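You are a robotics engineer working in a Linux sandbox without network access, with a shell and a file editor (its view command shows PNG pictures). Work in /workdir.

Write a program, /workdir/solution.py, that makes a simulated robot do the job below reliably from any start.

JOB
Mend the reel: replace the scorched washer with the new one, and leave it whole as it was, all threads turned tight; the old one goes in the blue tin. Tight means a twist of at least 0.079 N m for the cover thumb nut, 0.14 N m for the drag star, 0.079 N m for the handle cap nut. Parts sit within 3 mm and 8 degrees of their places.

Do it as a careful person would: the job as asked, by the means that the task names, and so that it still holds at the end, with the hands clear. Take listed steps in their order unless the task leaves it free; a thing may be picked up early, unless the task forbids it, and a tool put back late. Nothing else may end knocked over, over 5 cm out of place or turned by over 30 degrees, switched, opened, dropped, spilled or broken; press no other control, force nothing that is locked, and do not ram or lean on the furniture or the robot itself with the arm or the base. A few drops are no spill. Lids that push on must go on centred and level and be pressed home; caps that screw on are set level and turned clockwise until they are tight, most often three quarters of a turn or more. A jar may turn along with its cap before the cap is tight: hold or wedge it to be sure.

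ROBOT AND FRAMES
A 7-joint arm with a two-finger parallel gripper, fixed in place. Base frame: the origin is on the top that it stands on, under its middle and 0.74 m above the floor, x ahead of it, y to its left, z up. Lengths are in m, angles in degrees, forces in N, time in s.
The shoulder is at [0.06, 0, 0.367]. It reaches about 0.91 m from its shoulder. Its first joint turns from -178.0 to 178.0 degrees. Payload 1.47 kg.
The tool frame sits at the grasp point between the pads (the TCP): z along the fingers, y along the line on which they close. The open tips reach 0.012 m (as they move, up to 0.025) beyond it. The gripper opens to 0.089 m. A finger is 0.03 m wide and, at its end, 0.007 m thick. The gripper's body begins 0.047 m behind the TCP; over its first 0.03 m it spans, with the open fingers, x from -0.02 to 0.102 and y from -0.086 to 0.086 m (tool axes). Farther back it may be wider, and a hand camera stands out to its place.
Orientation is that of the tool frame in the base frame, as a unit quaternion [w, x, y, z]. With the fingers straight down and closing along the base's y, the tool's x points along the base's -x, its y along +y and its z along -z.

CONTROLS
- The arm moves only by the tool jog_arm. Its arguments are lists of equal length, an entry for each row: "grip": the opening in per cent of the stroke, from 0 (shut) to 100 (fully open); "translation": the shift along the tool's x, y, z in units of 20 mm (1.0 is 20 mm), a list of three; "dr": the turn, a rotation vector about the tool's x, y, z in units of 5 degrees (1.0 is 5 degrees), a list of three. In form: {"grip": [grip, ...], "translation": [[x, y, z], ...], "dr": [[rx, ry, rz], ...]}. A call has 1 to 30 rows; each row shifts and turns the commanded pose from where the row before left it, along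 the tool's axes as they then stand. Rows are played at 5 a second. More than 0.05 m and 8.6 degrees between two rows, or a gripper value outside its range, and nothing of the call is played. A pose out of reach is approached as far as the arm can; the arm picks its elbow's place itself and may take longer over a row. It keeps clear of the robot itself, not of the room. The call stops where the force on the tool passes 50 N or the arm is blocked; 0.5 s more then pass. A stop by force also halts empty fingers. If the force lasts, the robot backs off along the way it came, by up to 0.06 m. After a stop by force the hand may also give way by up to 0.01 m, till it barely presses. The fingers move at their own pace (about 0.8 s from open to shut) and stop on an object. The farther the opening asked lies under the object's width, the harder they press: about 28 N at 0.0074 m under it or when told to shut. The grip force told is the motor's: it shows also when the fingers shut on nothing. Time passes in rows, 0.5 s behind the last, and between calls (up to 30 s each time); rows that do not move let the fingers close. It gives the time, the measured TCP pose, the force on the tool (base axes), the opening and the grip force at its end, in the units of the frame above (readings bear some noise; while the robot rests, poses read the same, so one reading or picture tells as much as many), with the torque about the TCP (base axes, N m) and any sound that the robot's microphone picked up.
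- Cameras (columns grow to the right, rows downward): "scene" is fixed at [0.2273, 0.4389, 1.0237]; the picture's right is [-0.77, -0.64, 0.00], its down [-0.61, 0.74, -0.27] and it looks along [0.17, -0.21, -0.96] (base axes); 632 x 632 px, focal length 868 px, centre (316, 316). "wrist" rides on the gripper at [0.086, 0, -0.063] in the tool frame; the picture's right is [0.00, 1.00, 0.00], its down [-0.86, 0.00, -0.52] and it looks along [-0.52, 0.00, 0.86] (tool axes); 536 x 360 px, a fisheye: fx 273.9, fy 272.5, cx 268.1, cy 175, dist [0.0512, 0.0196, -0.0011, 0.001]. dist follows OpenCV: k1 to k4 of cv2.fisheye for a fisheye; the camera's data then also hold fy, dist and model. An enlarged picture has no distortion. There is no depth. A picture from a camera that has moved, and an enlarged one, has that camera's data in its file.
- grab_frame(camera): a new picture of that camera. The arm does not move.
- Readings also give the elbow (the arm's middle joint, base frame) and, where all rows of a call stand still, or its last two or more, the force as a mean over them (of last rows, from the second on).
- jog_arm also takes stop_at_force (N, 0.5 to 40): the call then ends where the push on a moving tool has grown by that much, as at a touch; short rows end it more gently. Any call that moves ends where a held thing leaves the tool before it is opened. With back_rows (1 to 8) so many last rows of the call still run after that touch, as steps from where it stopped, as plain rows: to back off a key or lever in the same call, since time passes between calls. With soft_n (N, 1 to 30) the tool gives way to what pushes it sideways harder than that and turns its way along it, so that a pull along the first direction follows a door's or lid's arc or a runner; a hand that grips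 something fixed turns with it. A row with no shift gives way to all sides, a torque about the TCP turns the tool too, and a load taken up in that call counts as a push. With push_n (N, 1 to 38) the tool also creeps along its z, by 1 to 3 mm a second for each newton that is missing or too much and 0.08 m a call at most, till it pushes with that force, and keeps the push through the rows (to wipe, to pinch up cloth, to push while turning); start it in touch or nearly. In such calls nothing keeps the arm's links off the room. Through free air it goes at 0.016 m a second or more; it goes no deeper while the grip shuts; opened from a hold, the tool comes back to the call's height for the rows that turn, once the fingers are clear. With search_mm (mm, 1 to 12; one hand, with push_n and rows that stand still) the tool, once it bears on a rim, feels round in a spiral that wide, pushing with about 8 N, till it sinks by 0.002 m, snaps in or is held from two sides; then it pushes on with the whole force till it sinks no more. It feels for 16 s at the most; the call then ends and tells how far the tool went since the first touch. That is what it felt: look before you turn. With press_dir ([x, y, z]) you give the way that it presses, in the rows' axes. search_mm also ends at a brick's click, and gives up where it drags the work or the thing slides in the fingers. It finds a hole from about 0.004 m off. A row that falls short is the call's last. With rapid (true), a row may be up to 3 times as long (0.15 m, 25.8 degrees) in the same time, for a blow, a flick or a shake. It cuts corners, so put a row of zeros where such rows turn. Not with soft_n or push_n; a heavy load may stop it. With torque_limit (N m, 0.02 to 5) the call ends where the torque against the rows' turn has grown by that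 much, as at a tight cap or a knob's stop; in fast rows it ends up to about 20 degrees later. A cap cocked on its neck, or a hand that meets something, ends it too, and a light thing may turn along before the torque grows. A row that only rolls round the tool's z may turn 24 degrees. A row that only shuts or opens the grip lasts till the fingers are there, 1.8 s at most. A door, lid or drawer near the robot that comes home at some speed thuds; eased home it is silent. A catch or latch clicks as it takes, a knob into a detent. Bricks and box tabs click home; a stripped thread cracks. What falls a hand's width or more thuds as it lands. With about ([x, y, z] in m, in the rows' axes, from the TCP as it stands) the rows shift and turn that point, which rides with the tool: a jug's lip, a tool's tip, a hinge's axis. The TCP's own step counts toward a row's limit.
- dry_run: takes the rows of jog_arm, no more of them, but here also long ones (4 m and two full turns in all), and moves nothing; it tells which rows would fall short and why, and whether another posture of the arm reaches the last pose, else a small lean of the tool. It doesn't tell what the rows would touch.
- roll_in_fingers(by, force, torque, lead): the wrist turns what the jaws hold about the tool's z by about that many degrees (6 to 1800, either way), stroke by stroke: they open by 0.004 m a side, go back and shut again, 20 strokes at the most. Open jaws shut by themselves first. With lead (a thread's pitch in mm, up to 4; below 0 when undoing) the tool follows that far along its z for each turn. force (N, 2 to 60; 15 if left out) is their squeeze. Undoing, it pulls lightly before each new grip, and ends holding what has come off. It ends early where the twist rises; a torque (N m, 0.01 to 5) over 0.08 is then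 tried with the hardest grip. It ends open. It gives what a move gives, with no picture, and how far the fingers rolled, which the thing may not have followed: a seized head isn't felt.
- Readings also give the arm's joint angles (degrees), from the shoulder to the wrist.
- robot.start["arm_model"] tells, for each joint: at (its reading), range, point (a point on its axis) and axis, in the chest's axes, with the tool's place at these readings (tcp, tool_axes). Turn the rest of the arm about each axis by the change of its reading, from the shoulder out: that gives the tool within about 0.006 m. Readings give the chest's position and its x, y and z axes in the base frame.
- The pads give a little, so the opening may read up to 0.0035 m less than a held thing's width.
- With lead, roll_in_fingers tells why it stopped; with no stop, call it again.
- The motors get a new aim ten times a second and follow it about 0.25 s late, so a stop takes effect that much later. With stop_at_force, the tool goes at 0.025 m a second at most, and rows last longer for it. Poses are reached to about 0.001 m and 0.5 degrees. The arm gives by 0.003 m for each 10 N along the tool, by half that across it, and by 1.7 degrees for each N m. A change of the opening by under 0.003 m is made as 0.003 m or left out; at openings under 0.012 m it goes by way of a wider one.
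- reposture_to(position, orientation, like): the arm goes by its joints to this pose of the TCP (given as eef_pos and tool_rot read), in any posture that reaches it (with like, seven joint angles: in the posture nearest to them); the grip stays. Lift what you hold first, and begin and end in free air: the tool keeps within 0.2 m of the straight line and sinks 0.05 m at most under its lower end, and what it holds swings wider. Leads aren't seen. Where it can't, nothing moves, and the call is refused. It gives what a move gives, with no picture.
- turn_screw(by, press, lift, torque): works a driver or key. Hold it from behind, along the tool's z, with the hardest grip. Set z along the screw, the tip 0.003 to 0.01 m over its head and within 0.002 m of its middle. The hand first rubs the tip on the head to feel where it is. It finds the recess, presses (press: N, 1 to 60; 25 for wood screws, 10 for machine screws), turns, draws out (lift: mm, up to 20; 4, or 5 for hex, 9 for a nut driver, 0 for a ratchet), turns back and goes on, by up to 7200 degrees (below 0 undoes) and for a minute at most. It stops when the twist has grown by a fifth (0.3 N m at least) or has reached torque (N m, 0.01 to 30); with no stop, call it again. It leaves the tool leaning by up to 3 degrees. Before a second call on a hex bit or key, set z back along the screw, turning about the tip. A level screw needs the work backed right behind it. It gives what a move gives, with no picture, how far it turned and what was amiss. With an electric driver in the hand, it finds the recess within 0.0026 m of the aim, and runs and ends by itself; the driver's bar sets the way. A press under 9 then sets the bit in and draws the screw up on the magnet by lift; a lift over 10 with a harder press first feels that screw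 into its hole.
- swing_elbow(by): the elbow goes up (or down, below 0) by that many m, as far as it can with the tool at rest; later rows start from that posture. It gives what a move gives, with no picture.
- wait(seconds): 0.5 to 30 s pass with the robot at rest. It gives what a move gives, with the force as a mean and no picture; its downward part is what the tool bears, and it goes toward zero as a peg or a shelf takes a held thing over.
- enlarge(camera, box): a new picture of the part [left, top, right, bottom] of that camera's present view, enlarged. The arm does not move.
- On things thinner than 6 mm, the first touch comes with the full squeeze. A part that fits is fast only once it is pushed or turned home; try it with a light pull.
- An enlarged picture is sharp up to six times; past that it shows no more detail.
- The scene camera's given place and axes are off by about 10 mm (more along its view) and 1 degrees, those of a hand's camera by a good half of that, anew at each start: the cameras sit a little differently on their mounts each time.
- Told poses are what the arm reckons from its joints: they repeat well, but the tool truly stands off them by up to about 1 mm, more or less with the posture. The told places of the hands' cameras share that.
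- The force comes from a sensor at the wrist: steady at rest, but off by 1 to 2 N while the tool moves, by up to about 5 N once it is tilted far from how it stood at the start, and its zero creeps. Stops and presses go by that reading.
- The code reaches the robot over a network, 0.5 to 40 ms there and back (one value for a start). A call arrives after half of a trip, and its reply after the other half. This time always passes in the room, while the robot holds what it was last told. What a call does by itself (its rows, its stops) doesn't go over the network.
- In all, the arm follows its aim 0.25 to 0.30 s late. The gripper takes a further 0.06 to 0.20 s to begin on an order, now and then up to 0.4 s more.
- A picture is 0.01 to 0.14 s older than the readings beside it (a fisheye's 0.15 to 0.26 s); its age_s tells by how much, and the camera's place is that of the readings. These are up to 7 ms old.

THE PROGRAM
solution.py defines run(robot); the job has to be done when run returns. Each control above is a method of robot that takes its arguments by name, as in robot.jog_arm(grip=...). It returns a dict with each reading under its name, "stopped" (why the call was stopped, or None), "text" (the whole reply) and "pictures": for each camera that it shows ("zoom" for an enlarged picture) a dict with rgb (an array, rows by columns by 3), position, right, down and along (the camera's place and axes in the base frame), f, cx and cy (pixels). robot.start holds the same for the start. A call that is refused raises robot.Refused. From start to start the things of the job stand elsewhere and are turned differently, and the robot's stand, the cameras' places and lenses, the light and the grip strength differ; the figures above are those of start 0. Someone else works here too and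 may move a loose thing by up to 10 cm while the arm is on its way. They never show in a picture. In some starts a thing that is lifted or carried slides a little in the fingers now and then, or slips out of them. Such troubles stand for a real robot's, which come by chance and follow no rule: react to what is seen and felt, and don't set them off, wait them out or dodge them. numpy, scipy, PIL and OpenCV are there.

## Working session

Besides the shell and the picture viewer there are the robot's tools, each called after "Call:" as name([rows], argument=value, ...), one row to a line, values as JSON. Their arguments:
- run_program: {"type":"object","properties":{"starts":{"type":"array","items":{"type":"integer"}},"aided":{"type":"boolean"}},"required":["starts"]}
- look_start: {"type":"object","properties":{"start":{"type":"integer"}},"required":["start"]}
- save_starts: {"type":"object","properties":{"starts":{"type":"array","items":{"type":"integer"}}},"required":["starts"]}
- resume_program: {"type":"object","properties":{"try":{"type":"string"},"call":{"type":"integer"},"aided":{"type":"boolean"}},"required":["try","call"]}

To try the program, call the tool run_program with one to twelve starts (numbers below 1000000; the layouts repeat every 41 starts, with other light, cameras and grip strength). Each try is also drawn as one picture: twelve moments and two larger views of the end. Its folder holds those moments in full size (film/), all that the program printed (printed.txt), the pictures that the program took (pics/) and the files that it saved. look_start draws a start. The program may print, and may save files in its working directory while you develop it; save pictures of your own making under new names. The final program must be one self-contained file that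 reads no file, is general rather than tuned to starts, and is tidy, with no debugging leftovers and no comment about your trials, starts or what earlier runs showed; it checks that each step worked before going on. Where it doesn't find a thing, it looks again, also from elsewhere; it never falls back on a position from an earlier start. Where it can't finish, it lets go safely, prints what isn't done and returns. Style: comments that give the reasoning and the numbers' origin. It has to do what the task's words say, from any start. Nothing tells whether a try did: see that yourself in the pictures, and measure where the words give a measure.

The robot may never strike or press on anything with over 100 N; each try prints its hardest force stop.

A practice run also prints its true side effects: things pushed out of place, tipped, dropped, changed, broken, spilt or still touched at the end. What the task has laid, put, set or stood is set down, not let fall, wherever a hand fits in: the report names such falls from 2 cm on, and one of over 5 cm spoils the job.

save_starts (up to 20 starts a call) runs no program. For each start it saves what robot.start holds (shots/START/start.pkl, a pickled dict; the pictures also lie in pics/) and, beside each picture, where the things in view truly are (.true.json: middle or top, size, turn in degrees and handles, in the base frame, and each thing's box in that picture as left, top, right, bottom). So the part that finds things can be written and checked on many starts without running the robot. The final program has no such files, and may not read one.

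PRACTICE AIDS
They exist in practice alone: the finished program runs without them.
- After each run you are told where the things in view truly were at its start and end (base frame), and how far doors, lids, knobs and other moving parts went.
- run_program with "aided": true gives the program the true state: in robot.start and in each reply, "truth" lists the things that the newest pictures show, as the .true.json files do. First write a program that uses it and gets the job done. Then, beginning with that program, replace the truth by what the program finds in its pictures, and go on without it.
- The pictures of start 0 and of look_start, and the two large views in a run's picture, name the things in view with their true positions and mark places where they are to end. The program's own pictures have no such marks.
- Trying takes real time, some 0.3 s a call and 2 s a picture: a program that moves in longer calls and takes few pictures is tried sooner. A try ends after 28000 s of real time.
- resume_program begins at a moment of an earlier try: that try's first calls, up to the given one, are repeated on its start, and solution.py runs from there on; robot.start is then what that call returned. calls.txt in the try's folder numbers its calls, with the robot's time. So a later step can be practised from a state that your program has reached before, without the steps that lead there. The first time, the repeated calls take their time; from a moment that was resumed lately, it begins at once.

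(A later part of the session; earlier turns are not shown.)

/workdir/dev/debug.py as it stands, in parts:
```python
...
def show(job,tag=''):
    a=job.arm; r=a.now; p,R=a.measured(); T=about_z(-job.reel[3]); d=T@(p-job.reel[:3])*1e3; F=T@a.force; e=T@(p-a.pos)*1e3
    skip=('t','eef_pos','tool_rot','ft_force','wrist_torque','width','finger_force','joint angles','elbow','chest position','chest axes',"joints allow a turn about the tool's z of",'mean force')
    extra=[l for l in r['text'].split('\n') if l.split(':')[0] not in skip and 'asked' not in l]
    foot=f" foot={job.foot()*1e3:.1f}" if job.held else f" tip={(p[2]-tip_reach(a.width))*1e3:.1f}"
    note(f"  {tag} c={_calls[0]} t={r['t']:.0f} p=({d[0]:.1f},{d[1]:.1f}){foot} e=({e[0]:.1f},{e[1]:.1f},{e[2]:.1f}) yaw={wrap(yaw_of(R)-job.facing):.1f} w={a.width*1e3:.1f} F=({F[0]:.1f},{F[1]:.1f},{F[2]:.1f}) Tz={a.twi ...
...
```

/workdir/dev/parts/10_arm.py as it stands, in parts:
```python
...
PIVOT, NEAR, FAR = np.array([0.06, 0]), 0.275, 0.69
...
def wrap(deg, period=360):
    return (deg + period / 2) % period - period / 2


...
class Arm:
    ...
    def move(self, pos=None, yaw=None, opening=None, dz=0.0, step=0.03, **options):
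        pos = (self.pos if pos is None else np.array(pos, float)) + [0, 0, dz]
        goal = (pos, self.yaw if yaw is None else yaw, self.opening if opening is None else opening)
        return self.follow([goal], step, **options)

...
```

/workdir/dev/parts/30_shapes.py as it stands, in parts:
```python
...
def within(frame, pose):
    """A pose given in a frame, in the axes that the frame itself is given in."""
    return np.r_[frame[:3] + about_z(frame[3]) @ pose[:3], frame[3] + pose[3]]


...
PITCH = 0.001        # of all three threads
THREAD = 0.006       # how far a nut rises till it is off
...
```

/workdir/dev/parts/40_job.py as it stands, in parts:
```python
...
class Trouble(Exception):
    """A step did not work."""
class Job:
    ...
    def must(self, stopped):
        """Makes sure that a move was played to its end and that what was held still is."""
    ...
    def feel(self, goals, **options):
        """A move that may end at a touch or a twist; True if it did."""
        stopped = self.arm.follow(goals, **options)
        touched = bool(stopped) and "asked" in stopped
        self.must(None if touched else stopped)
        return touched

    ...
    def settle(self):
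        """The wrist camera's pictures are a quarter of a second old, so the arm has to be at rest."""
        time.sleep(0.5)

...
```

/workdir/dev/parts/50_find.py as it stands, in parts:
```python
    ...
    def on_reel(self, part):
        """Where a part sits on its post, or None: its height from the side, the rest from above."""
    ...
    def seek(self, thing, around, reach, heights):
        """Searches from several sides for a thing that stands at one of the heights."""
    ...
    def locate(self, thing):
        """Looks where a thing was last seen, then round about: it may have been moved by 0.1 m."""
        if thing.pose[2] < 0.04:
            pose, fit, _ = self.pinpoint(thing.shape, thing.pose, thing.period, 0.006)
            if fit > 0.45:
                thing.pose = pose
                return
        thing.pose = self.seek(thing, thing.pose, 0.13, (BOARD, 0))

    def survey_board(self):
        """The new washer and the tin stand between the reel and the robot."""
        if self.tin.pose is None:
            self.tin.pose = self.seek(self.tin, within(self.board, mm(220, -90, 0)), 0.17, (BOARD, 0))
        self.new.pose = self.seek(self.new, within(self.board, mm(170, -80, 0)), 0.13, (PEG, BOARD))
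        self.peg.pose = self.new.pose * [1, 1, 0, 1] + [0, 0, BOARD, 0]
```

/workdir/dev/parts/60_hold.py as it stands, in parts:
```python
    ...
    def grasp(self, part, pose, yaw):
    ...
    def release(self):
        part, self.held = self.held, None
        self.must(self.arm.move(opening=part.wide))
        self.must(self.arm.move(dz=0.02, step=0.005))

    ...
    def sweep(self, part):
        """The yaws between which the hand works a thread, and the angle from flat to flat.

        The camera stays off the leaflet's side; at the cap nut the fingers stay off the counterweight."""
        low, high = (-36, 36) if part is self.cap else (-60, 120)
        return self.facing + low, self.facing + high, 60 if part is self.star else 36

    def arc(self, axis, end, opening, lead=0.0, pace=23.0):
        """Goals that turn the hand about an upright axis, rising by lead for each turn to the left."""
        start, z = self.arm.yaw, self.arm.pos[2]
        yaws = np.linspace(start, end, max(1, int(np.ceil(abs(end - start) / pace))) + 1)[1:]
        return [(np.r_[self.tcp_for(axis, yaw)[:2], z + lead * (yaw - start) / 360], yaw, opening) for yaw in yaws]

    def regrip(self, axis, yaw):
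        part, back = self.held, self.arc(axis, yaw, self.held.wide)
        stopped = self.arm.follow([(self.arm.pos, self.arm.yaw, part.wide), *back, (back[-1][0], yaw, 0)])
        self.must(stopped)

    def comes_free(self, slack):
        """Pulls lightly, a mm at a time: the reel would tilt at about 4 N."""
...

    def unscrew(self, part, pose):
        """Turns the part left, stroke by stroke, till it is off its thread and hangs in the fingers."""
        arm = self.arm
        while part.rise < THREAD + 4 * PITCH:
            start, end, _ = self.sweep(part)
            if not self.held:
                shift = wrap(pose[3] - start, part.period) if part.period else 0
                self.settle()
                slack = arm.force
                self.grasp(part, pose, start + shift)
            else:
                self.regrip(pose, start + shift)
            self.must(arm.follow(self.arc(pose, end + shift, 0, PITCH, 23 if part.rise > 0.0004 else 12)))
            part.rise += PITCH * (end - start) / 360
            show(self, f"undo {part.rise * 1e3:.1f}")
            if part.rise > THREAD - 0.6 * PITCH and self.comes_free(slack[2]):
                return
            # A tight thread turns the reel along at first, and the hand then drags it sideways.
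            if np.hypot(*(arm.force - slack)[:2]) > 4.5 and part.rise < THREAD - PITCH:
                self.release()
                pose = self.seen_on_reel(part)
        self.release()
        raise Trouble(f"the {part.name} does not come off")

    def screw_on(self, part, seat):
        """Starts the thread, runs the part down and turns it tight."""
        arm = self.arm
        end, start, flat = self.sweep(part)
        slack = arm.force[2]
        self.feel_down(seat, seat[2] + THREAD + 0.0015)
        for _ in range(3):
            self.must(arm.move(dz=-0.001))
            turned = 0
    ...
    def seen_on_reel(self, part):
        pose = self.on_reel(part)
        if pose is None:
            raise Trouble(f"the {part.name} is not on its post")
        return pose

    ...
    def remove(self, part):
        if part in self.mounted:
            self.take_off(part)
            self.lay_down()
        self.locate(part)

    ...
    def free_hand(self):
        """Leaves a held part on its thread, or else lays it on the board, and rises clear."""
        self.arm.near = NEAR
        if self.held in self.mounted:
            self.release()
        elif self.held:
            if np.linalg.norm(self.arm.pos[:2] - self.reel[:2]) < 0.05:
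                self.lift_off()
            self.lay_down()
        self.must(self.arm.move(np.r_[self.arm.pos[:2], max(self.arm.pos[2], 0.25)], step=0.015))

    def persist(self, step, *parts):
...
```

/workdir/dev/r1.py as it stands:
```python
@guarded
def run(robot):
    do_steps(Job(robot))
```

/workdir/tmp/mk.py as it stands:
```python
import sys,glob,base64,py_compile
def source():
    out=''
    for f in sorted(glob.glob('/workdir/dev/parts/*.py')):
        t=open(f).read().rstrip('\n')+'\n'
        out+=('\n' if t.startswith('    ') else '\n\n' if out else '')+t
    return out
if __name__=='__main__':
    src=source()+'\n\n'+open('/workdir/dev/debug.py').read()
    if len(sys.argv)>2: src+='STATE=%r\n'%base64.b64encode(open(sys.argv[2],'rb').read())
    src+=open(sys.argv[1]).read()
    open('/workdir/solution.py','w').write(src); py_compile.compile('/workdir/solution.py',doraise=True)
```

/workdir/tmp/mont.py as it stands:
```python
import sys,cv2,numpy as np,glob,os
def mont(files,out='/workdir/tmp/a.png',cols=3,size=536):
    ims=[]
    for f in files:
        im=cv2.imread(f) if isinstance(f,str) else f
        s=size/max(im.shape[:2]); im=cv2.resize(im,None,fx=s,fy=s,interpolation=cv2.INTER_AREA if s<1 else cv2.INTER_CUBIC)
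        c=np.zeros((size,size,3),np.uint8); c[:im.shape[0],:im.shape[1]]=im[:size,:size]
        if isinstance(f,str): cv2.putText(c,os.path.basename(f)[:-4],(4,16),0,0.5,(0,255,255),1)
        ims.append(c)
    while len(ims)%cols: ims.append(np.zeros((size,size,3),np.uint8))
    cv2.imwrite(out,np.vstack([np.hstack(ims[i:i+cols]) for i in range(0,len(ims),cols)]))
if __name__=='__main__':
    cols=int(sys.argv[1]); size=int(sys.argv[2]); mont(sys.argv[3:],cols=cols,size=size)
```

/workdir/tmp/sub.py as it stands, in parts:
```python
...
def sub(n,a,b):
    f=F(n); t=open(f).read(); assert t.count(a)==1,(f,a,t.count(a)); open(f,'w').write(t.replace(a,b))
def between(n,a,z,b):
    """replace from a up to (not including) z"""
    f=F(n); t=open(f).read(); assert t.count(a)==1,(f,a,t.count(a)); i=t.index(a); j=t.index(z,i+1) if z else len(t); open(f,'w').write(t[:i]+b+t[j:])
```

```bash
cd /workdir && ls runs/028_start12 runs/028_start12/film; cat runs/028_start12/log.txt | tail -70; sed -n 190,215p runs/028_start12/calls.txt | cut -c1-260
```

```text
runs/028_start12:
calls.txt
falls.jsonl
film
film.png
log.txt
pics
printed.txt
solution.py
state_drop209.pkl

runs/028_start12/film:
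00_0s.png
01_42s.png
02_61s.png
03_84s.png
04_109s.png
05_131s.png
06_165s.png
07_194s.png
08_246s.png
09_314s.png
10_375s.png
11_444s.png
  pull 0.005 0.1
  lifted False c=105 t=208 p=(30.0,1.9) foot=159.8 e=(0.1,-0.5,-0.2) yaw=36.1 w=15.2 F=(0.1,0.3,-0.5) Tz=0.01 
!! sound c=107 heard: thud
FALL handle cap nut k=1/5 at [187. -98.  27.  74.] tilt 104 z [0.016, 0.037]
reel 0.81 0.70 [ 0.258 -0.42   0.    -0.4  ]
  pinpoint 0.91 0.83 [ 0.47  -0.175  0.     0.259]
  on reel 0.81 0.89 [-0.23  -0.199 -0.555  0.201]
  grasp c=125 t=249 p=(26.7,0.1) tip=138.0 e=(-0.1,0.2,-0.5) yaw=0.4 w=15.2 F=(0.2,1.1,-0.1) Tz=0.02 
  lifted False c=126 t=252 p=(26.8,-0.7) foot=159.9 e=(-0.0,-0.5,-0.1) yaw=0.5 w=15.2 F=(0.3,0.3,-1.3) Tz=0.0 
!! sound c=127 heard: thud
FALL handle k=4/5 at [169.   2.  39.   0.] tilt 0 z [0.018, 0.06]
reel 0.88 0.83 [ 0.263  0.411  0.    -0.026]
  pinpoint 0.91 0.69 [-0.799  0.111  0.     0.034]
  on reel 0.85 0.77 [-0.888 -0.404  1.098  0.173]
  grasp c=145 t=295 p=(26.9,-0.3) tip=127.8 e=(0.9,0.2,-0.3) yaw=-59.8 w=50.0 F=(3.6,0.8,1.3) Tz=0.04 
  undo 1.6 c=146 t=297 p=(26.4,0.2) foot=125.8 e=(0.5,0.4,-0.1) yaw=120.4 w=50.0 F=(2.7,2.7,0.0) Tz=-0.01 
  undo 2.1 c=148 t=304 p=(26.1,0.9) foot=126.1 e=(0.1,1.0,-0.3) yaw=120.4 w=50.0 F=(1.9,3.1,-0.4) Tz=0.0 
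  undo 2.6 c=150 t=310 p=(26.1,1.5) foot=126.8 e=(0.1,1.7,-0.1) yaw=120.3 w=50.0 F=(0.3,3.5,-0.4) Tz=-0.01 
  undo 3.1 c=152 t=316 p=(26.2,1.2) foot=127.5 e=(0.2,1.3,0.1) yaw=119.9 w=50.0 F=(0.3,3.3,-0.6) Tz=-0.01 
  undo 3.6 c=154 t=323 p=(26.1,0.6) foot=128.0 e=(0.1,0.7,0.1) yaw=120.4 w=50.0 F=(1.5,3.1,-0.2) Tz=0.0 
  undo 4.1 c=156 t=329 p=(26.1,0.8) foot=128.8 e=(0.2,1.0,0.4) yaw=120.3 w=50.0 F=(1.3,2.8,-0.2) Tz=-0.01 
  undo 4.6 c=158 t=336 p=(26.1,0.9) foot=128.4 e=(0.1,1.0,-0.5) yaw=120.3 w=50.0 F=(1.0,2.7,-0.4) Tz=-0.01 
  undo 5.1 c=160 t=342 p=(26.3,0.5) foot=129.3 e=(0.3,0.7,-0.1) yaw=120.2 w=50.0 F=(1.3,2.8,-0.6) Tz=0.03 
  undo 5.6 c=162 t=349 p=(26.1,0.8) foot=129.7 e=(0.2,1.0,-0.2) yaw=120.4 w=50.0 F=(1.7,2.8,-0.2) Tz=0.0 
  pull 0.001 2.2
  undo 6.1 c=166 t=357 p=(26.3,0.5) foot=130.2 e=(0.3,0.7,-0.2) yaw=120.4 w=50.0 F=(1.3,2.8,-0.2) Tz=-0.01 
  pull 0.001 1.9
  pull 0.002 4.2
  undo 6.6 c=171 t=366 p=(27.0,0.1) foot=130.5 e=(1.0,0.3,-0.4) yaw=120.3 w=50.0 F=(2.5,1.7,-0.1) Tz=0.0 
  pull 0.001 3.0
  undo 7.1 c=175 t=375 p=(26.6,0.1) foot=131.5 e=(0.6,0.3,0.1) yaw=120.2 w=50.0 F=(1.1,2.7,0.0) Tz=0.02 
  pull 0.001 2.9
  undo 7.6 c=179 t=383 p=(26.3,-0.3) foot=131.9 e=(0.3,-0.2,-0.0) yaw=120.3 w=50.0 F=(0.8,0.6,-0.4) Tz=0.02 
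  pull 0.001 0.2
  pull 0.002 0.3
  pull 0.003 0.5
  pull 0.004 0.7
  pull 0.005 0.6
  lifted False c=185 t=391 p=(26.6,-0.3) foot=159.7 e=(0.7,-0.1,-0.3) yaw=120.2 w=50.0 F=(0.1,0.1,-0.4) Tz=0.01 
FALL drag star k=0/4 at [  27.    0.  135. -180.] tilt 0 z [0.13, 0.14]
reel 0.89 0.87 [-0.718 -0.68   0.     0.273]
  pinpoint 0.92 0.66 [-0.658 -0.149  0.     0.193]
  on reel 0.86 0.76 [-0.437  0.17   6.88   0.428]
  grasp c=204 t=437 p=(27.4,0.4) tip=134.0 e=(0.8,0.3,0.2) yaw=-59.7 w=50.0 F=(1.8,2.3,0.3) Tz=0.03 
  undo 7.4 c=205 t=439 p=(25.2,2.5) foot=133.2 e=(-1.2,2.2,2.0) yaw=119.7 w=47.6 F=(0.3,4.7,2.9) Tz=-0.14 
  pull 0.001 -1.6
  pull 0.002 0.3
  pull 0.003 1.7
  !! DROP drag star at [  0.027  -0.      0.133 120.291] c=209 t=444 p=(27.2,0.7) tip=135.1 e=(0.7,0.4,-1.8) yaw=120.1 w=39.2 F=(0.6,2.5,-3.5) Tz=-0.06 
[saved drop209 at call 209]
Traceback (most recent call last):
  File "solution.py", line 1316, in run
    try: f(robot)
         ~^^^^^^^
  File "solution.py", line 1403, in run
    part.pose=None; job.mounted.append(part); job.take_off(part); job.lay_down()
                                              ~~~~~~~~~~~~^^^^^^
  File "solution.py", line 1118, in take_off
    self.unscrew(part, pose)
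    ~~~~~~~~~~~~^^^^^^^^^^^^
  File "solution.py", line 1046, in unscrew
    if part.rise > THREAD - 0.6 * PITCH and self.comes_free(slack[2]):
                                            ~~~~~~~~~~~~~~~^^^^^^^^^^
  File "solution.py", line 1024, in comes_free
    self.must(arm.follow([(start + [0, 0, rise], arm.yaw, arm.opening)] * 3))
    ~~~~~~~~~^^^^^^^^^^^^^^^^^^^^^^^^^^^^^^^^^^^^^^^^^^^^^^^^^^^^^^^^^^^^^^^^
  File "solution.py", line 575, in must
    raise Trouble(f"the {part.name} slipped out of the fingers")
<run_path>.Trouble: the drag star slipped out of the fingers

190 403.5 s jog_arm
191 404.0 s enlarge
192 409.1 s jog_arm
193 409.7 s enlarge
194 416.2 s jog_arm
195 416.7 s enlarge
196 421.5 s jog_arm
197 422.0 s enlarge
198 424.2 s jog_arm
199 424.7 s enlarge
200 428.5 s jog_arm
201 429.0 s enlarge
202 433.5 s jog_arm
203 435.0 s jog_arm
204 436.7 s jog_arm
205 438.8 s jog_arm
206 440.0 s jog_arm
207 441.1 s jog_arm
208 442.3 s jog_arm
209 444.0 s jog_arm
```

```bash
cd /workdir && ls runs/028_start12/pics | tail -12; python3 tmp/mont.py 3 520 runs/028_start12/film/10_375s.png runs/028_start12/film/11_444s.png $(ls runs/028_start12/pics/*.png | tail -4)
```

```text
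228_zoom.json
228_zoom.png
230_zoom.json
230_zoom.png
233_zoom.json
233_zoom.png
235_zoom.json
235_zoom.png
237_zoom.json
237_zoom.png
239_zoom.json
239_zoom.png
```

View /workdir/tmp/a.png

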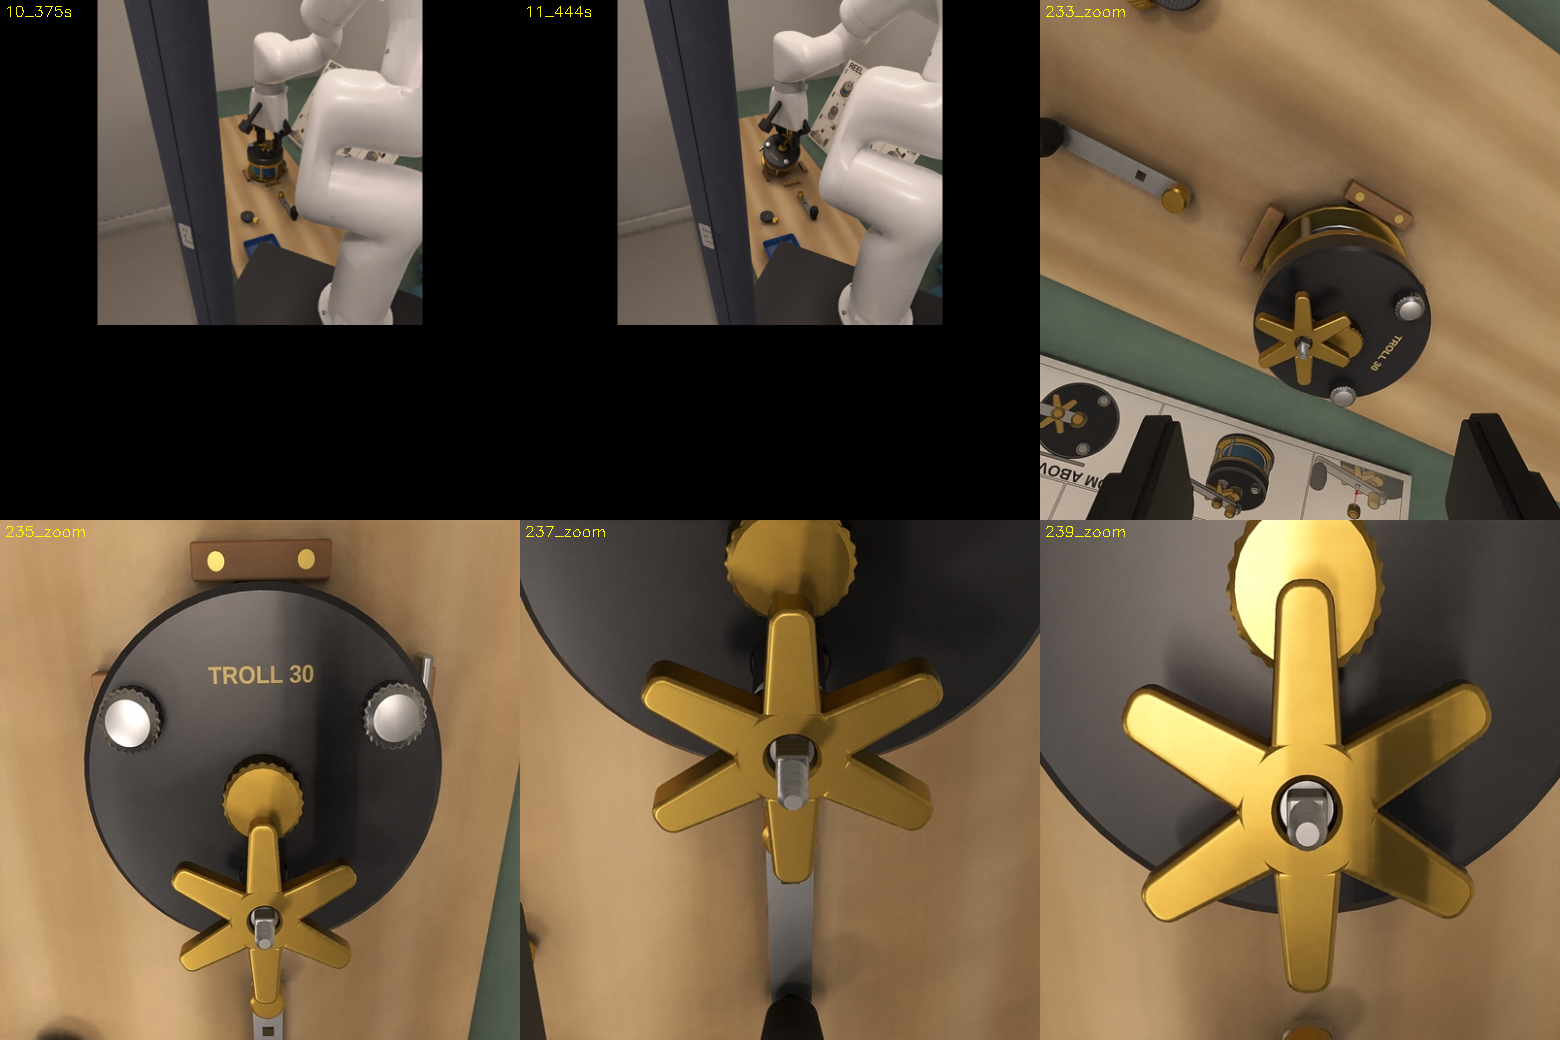

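View /workdir/runs/028_start12/film.png

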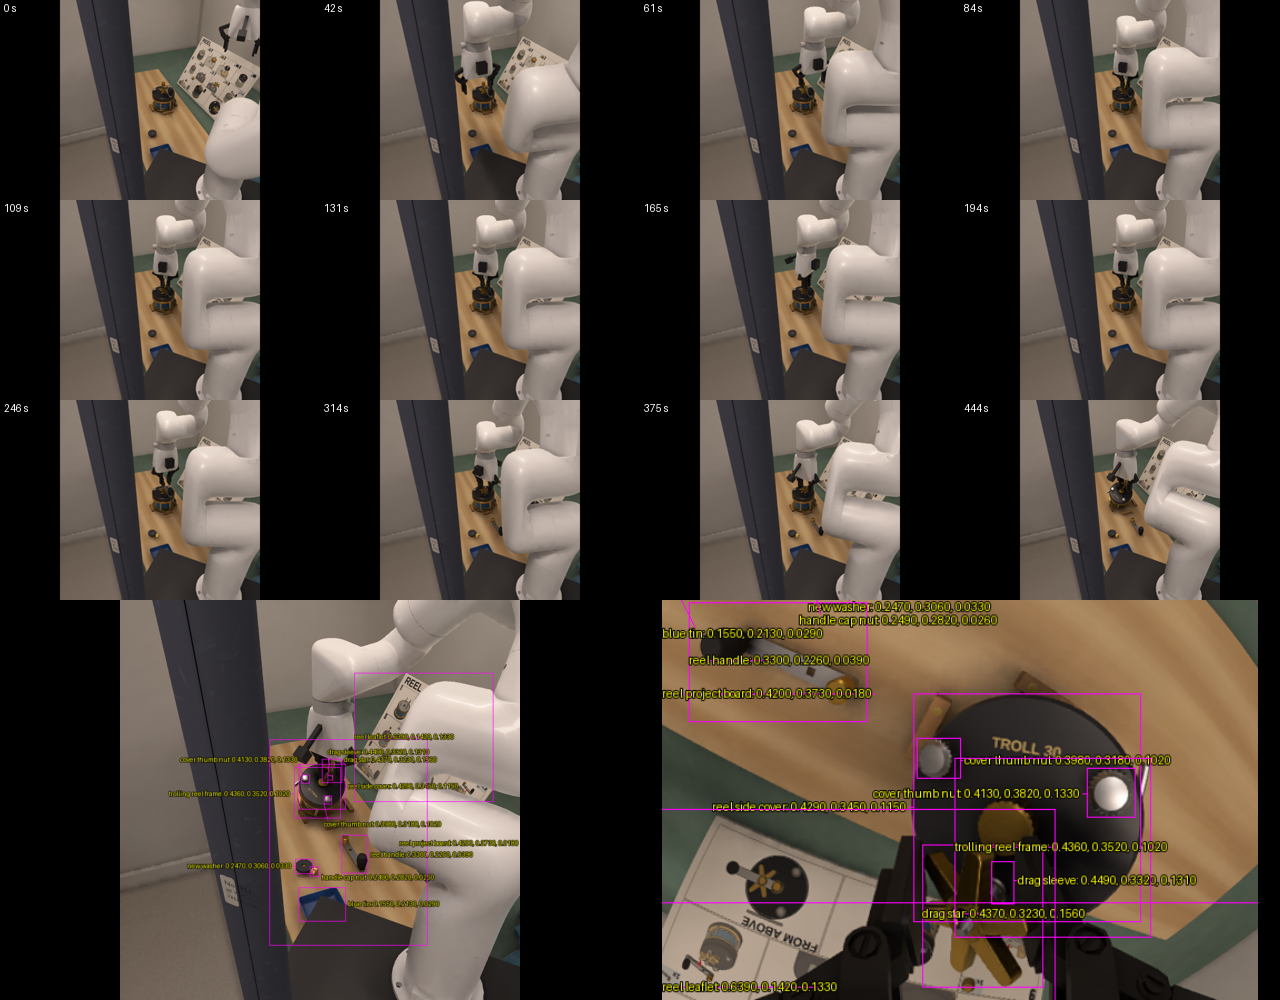

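```bash
cd /workdir && cat tmp/sub.py && cat > tmp/e1.py <<'EOF'
import sys; sys.path.insert(0,'/workdir/tmp')
from sub import *
between('60','    def unscrew(self, part, pose):','    def screw_on(','''    def unscrew(self, part, pose):
        """Turns the part left, stroke by stroke, till it is off its thread and hangs in the fingers."""
        arm = self.arm
        for _ in range(24):
            start, end, _ = self.sweep(part)
            if self.held:
                self.regrip(pose, start + shift)
            else:
                shift = wrap(pose[3] - start, part.period) if part.period else 0
                self.settle()
                slack = arm.force
                self.grasp(part, pose, start + shift)
                if part.rise > THREAD - 1.5 * PITCH and self.comes_free(slack[2]):
                    return
            # Once it is loose it turns freely; if it binds, more than 0.1 N m would take the reel along.
            loose = part.rise > 2 * PITCH
            binds = self.feel(self.arc(pose, end + shift, 0, PITCH, 23 if part.rise > 0.0004 else 12),
                              torque_limit=0.1 if loose else 0.6)
            part.rise += PITCH * (arm.yaw - start - shift) / 360
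            show(self, f"undo {part.rise * 1e3:.1f} {binds}")
            if not binds and part.rise > THREAD - 0.6 * PITCH and self.comes_free(slack[2]):
                return
            # A tight thread turns the reel along at first, and the hand then drags it sideways.
            if binds or np.hypot(*(arm.force - slack)[:2]) > 4.5 and part.rise < THREAD - PITCH:
                self.release()
                pose = self.seen_on_reel(part)
        self.must(None)
        raise Trouble(f"the {part.name} does not come off")

''')
sub('60','''        self.must(None)
        raise Trouble(f"the {part.name} does not come off")''','''        raise Trouble(f"the {part.name} does not come off")''')
sub('60','''        self.must(self.arm.move(np.r_[self.arm.pos[:2], max(self.arm.pos[2], 0.25)], step=0.015))
''','''        # If the arm is folded too tightly to rise, the hand leans further out.
        for self.arm.near in (NEAR, NEAR + 0.04, NEAR + 0.08):
            if not self.arm.move(np.r_[self.arm.pos[:2], max(self.arm.pos[2], 0.25)], step=0.015):
                break
        self.arm.near = NEAR
''')
sub('50','''                thing.pose = pose
                return
        thing.pose = self.seek(''','''                thing.pose = pose
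                return
        elif np.linalg.norm(thing.pose[:2] - within(self.reel, thing.post)[:2]) < 0.02:
            last, thing.pose = thing.pose, None
            self.mounted.append(thing)
            if self.on_reel(thing) is not None:
                raise Trouble(f"the {thing.name} fell back on its post")
            self.mounted.remove(thing)
            thing.pose = last
        thing.pose = self.seek(''')
EOF
python3 tmp/e1.py && grep -n "def seated" -A6 dev/parts/60_hold.py && grep -n "Tz=" runs/027_start*/log.txt | grep undo | awk '{print $NF}' | sort | uniq -c | sort -k1nr | head -20; grep -h "on reel" runs/027_start*/log.txt | awk '{print $4}' | sort -n | head -20 | tr '\n' ' '
```

```text
P='/workdir/dev/parts/'
import glob
def F(n): return glob.glob(P+n+'*')[0]
def sub(n,a,b):
    f=F(n); t=open(f).read(); assert t.count(a)==1,(f,a,t.count(a)); open(f,'w').write(t.replace(a,b))
def between(n,a,z,b):
    """replace from a up to (not including) z"""
    f=F(n); t=open(f).read(); assert t.count(a)==1,(f,a,t.count(a)); i=t.index(a); j=t.index(z,i+1) if z else len(t); open(f,'w').write(t[:i]+b+t[j:])
363:    def seated(self, part):
364-        """Within half the 3 mm and 8 degrees allowed; the star's height is seen less surely."""
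365-        pose = self.on_reel(part)
366-        return pose is not None and part.rise < (0.0025 if part is self.star else 0.0015) \
367-            and (part.period != 360 or abs(wrap(pose[3] - self.reel[3])) < 4)
368-
369-    def install(self, part):
    106 Tz=-0.01
    102 Tz=0.01
     89 Tz=0.0
     77 Tz=-0.02
     59 Tz=0.02
     52 Tz=-0.03
     29 Tz=-0.04
     16 Tz=0.03
      5 Tz=-0.05
      1 Tz=0.04
0.45 0.48 0.49 0.50 0.50 0.52 0.53 0.56 0.59 0.59 0.59 0.59 0.60 0.61 0.62 0.63 0.64 0.65 0.65 0.65 
```

```bash
cd /workdir && sed -i 's/loose = part.rise > 2 \* PITCH/loose = part.rise > 3 * PITCH/' dev/parts/60_hold.py && python3 tmp/mk.py dev/r1.py
```

```text
(no output)
```

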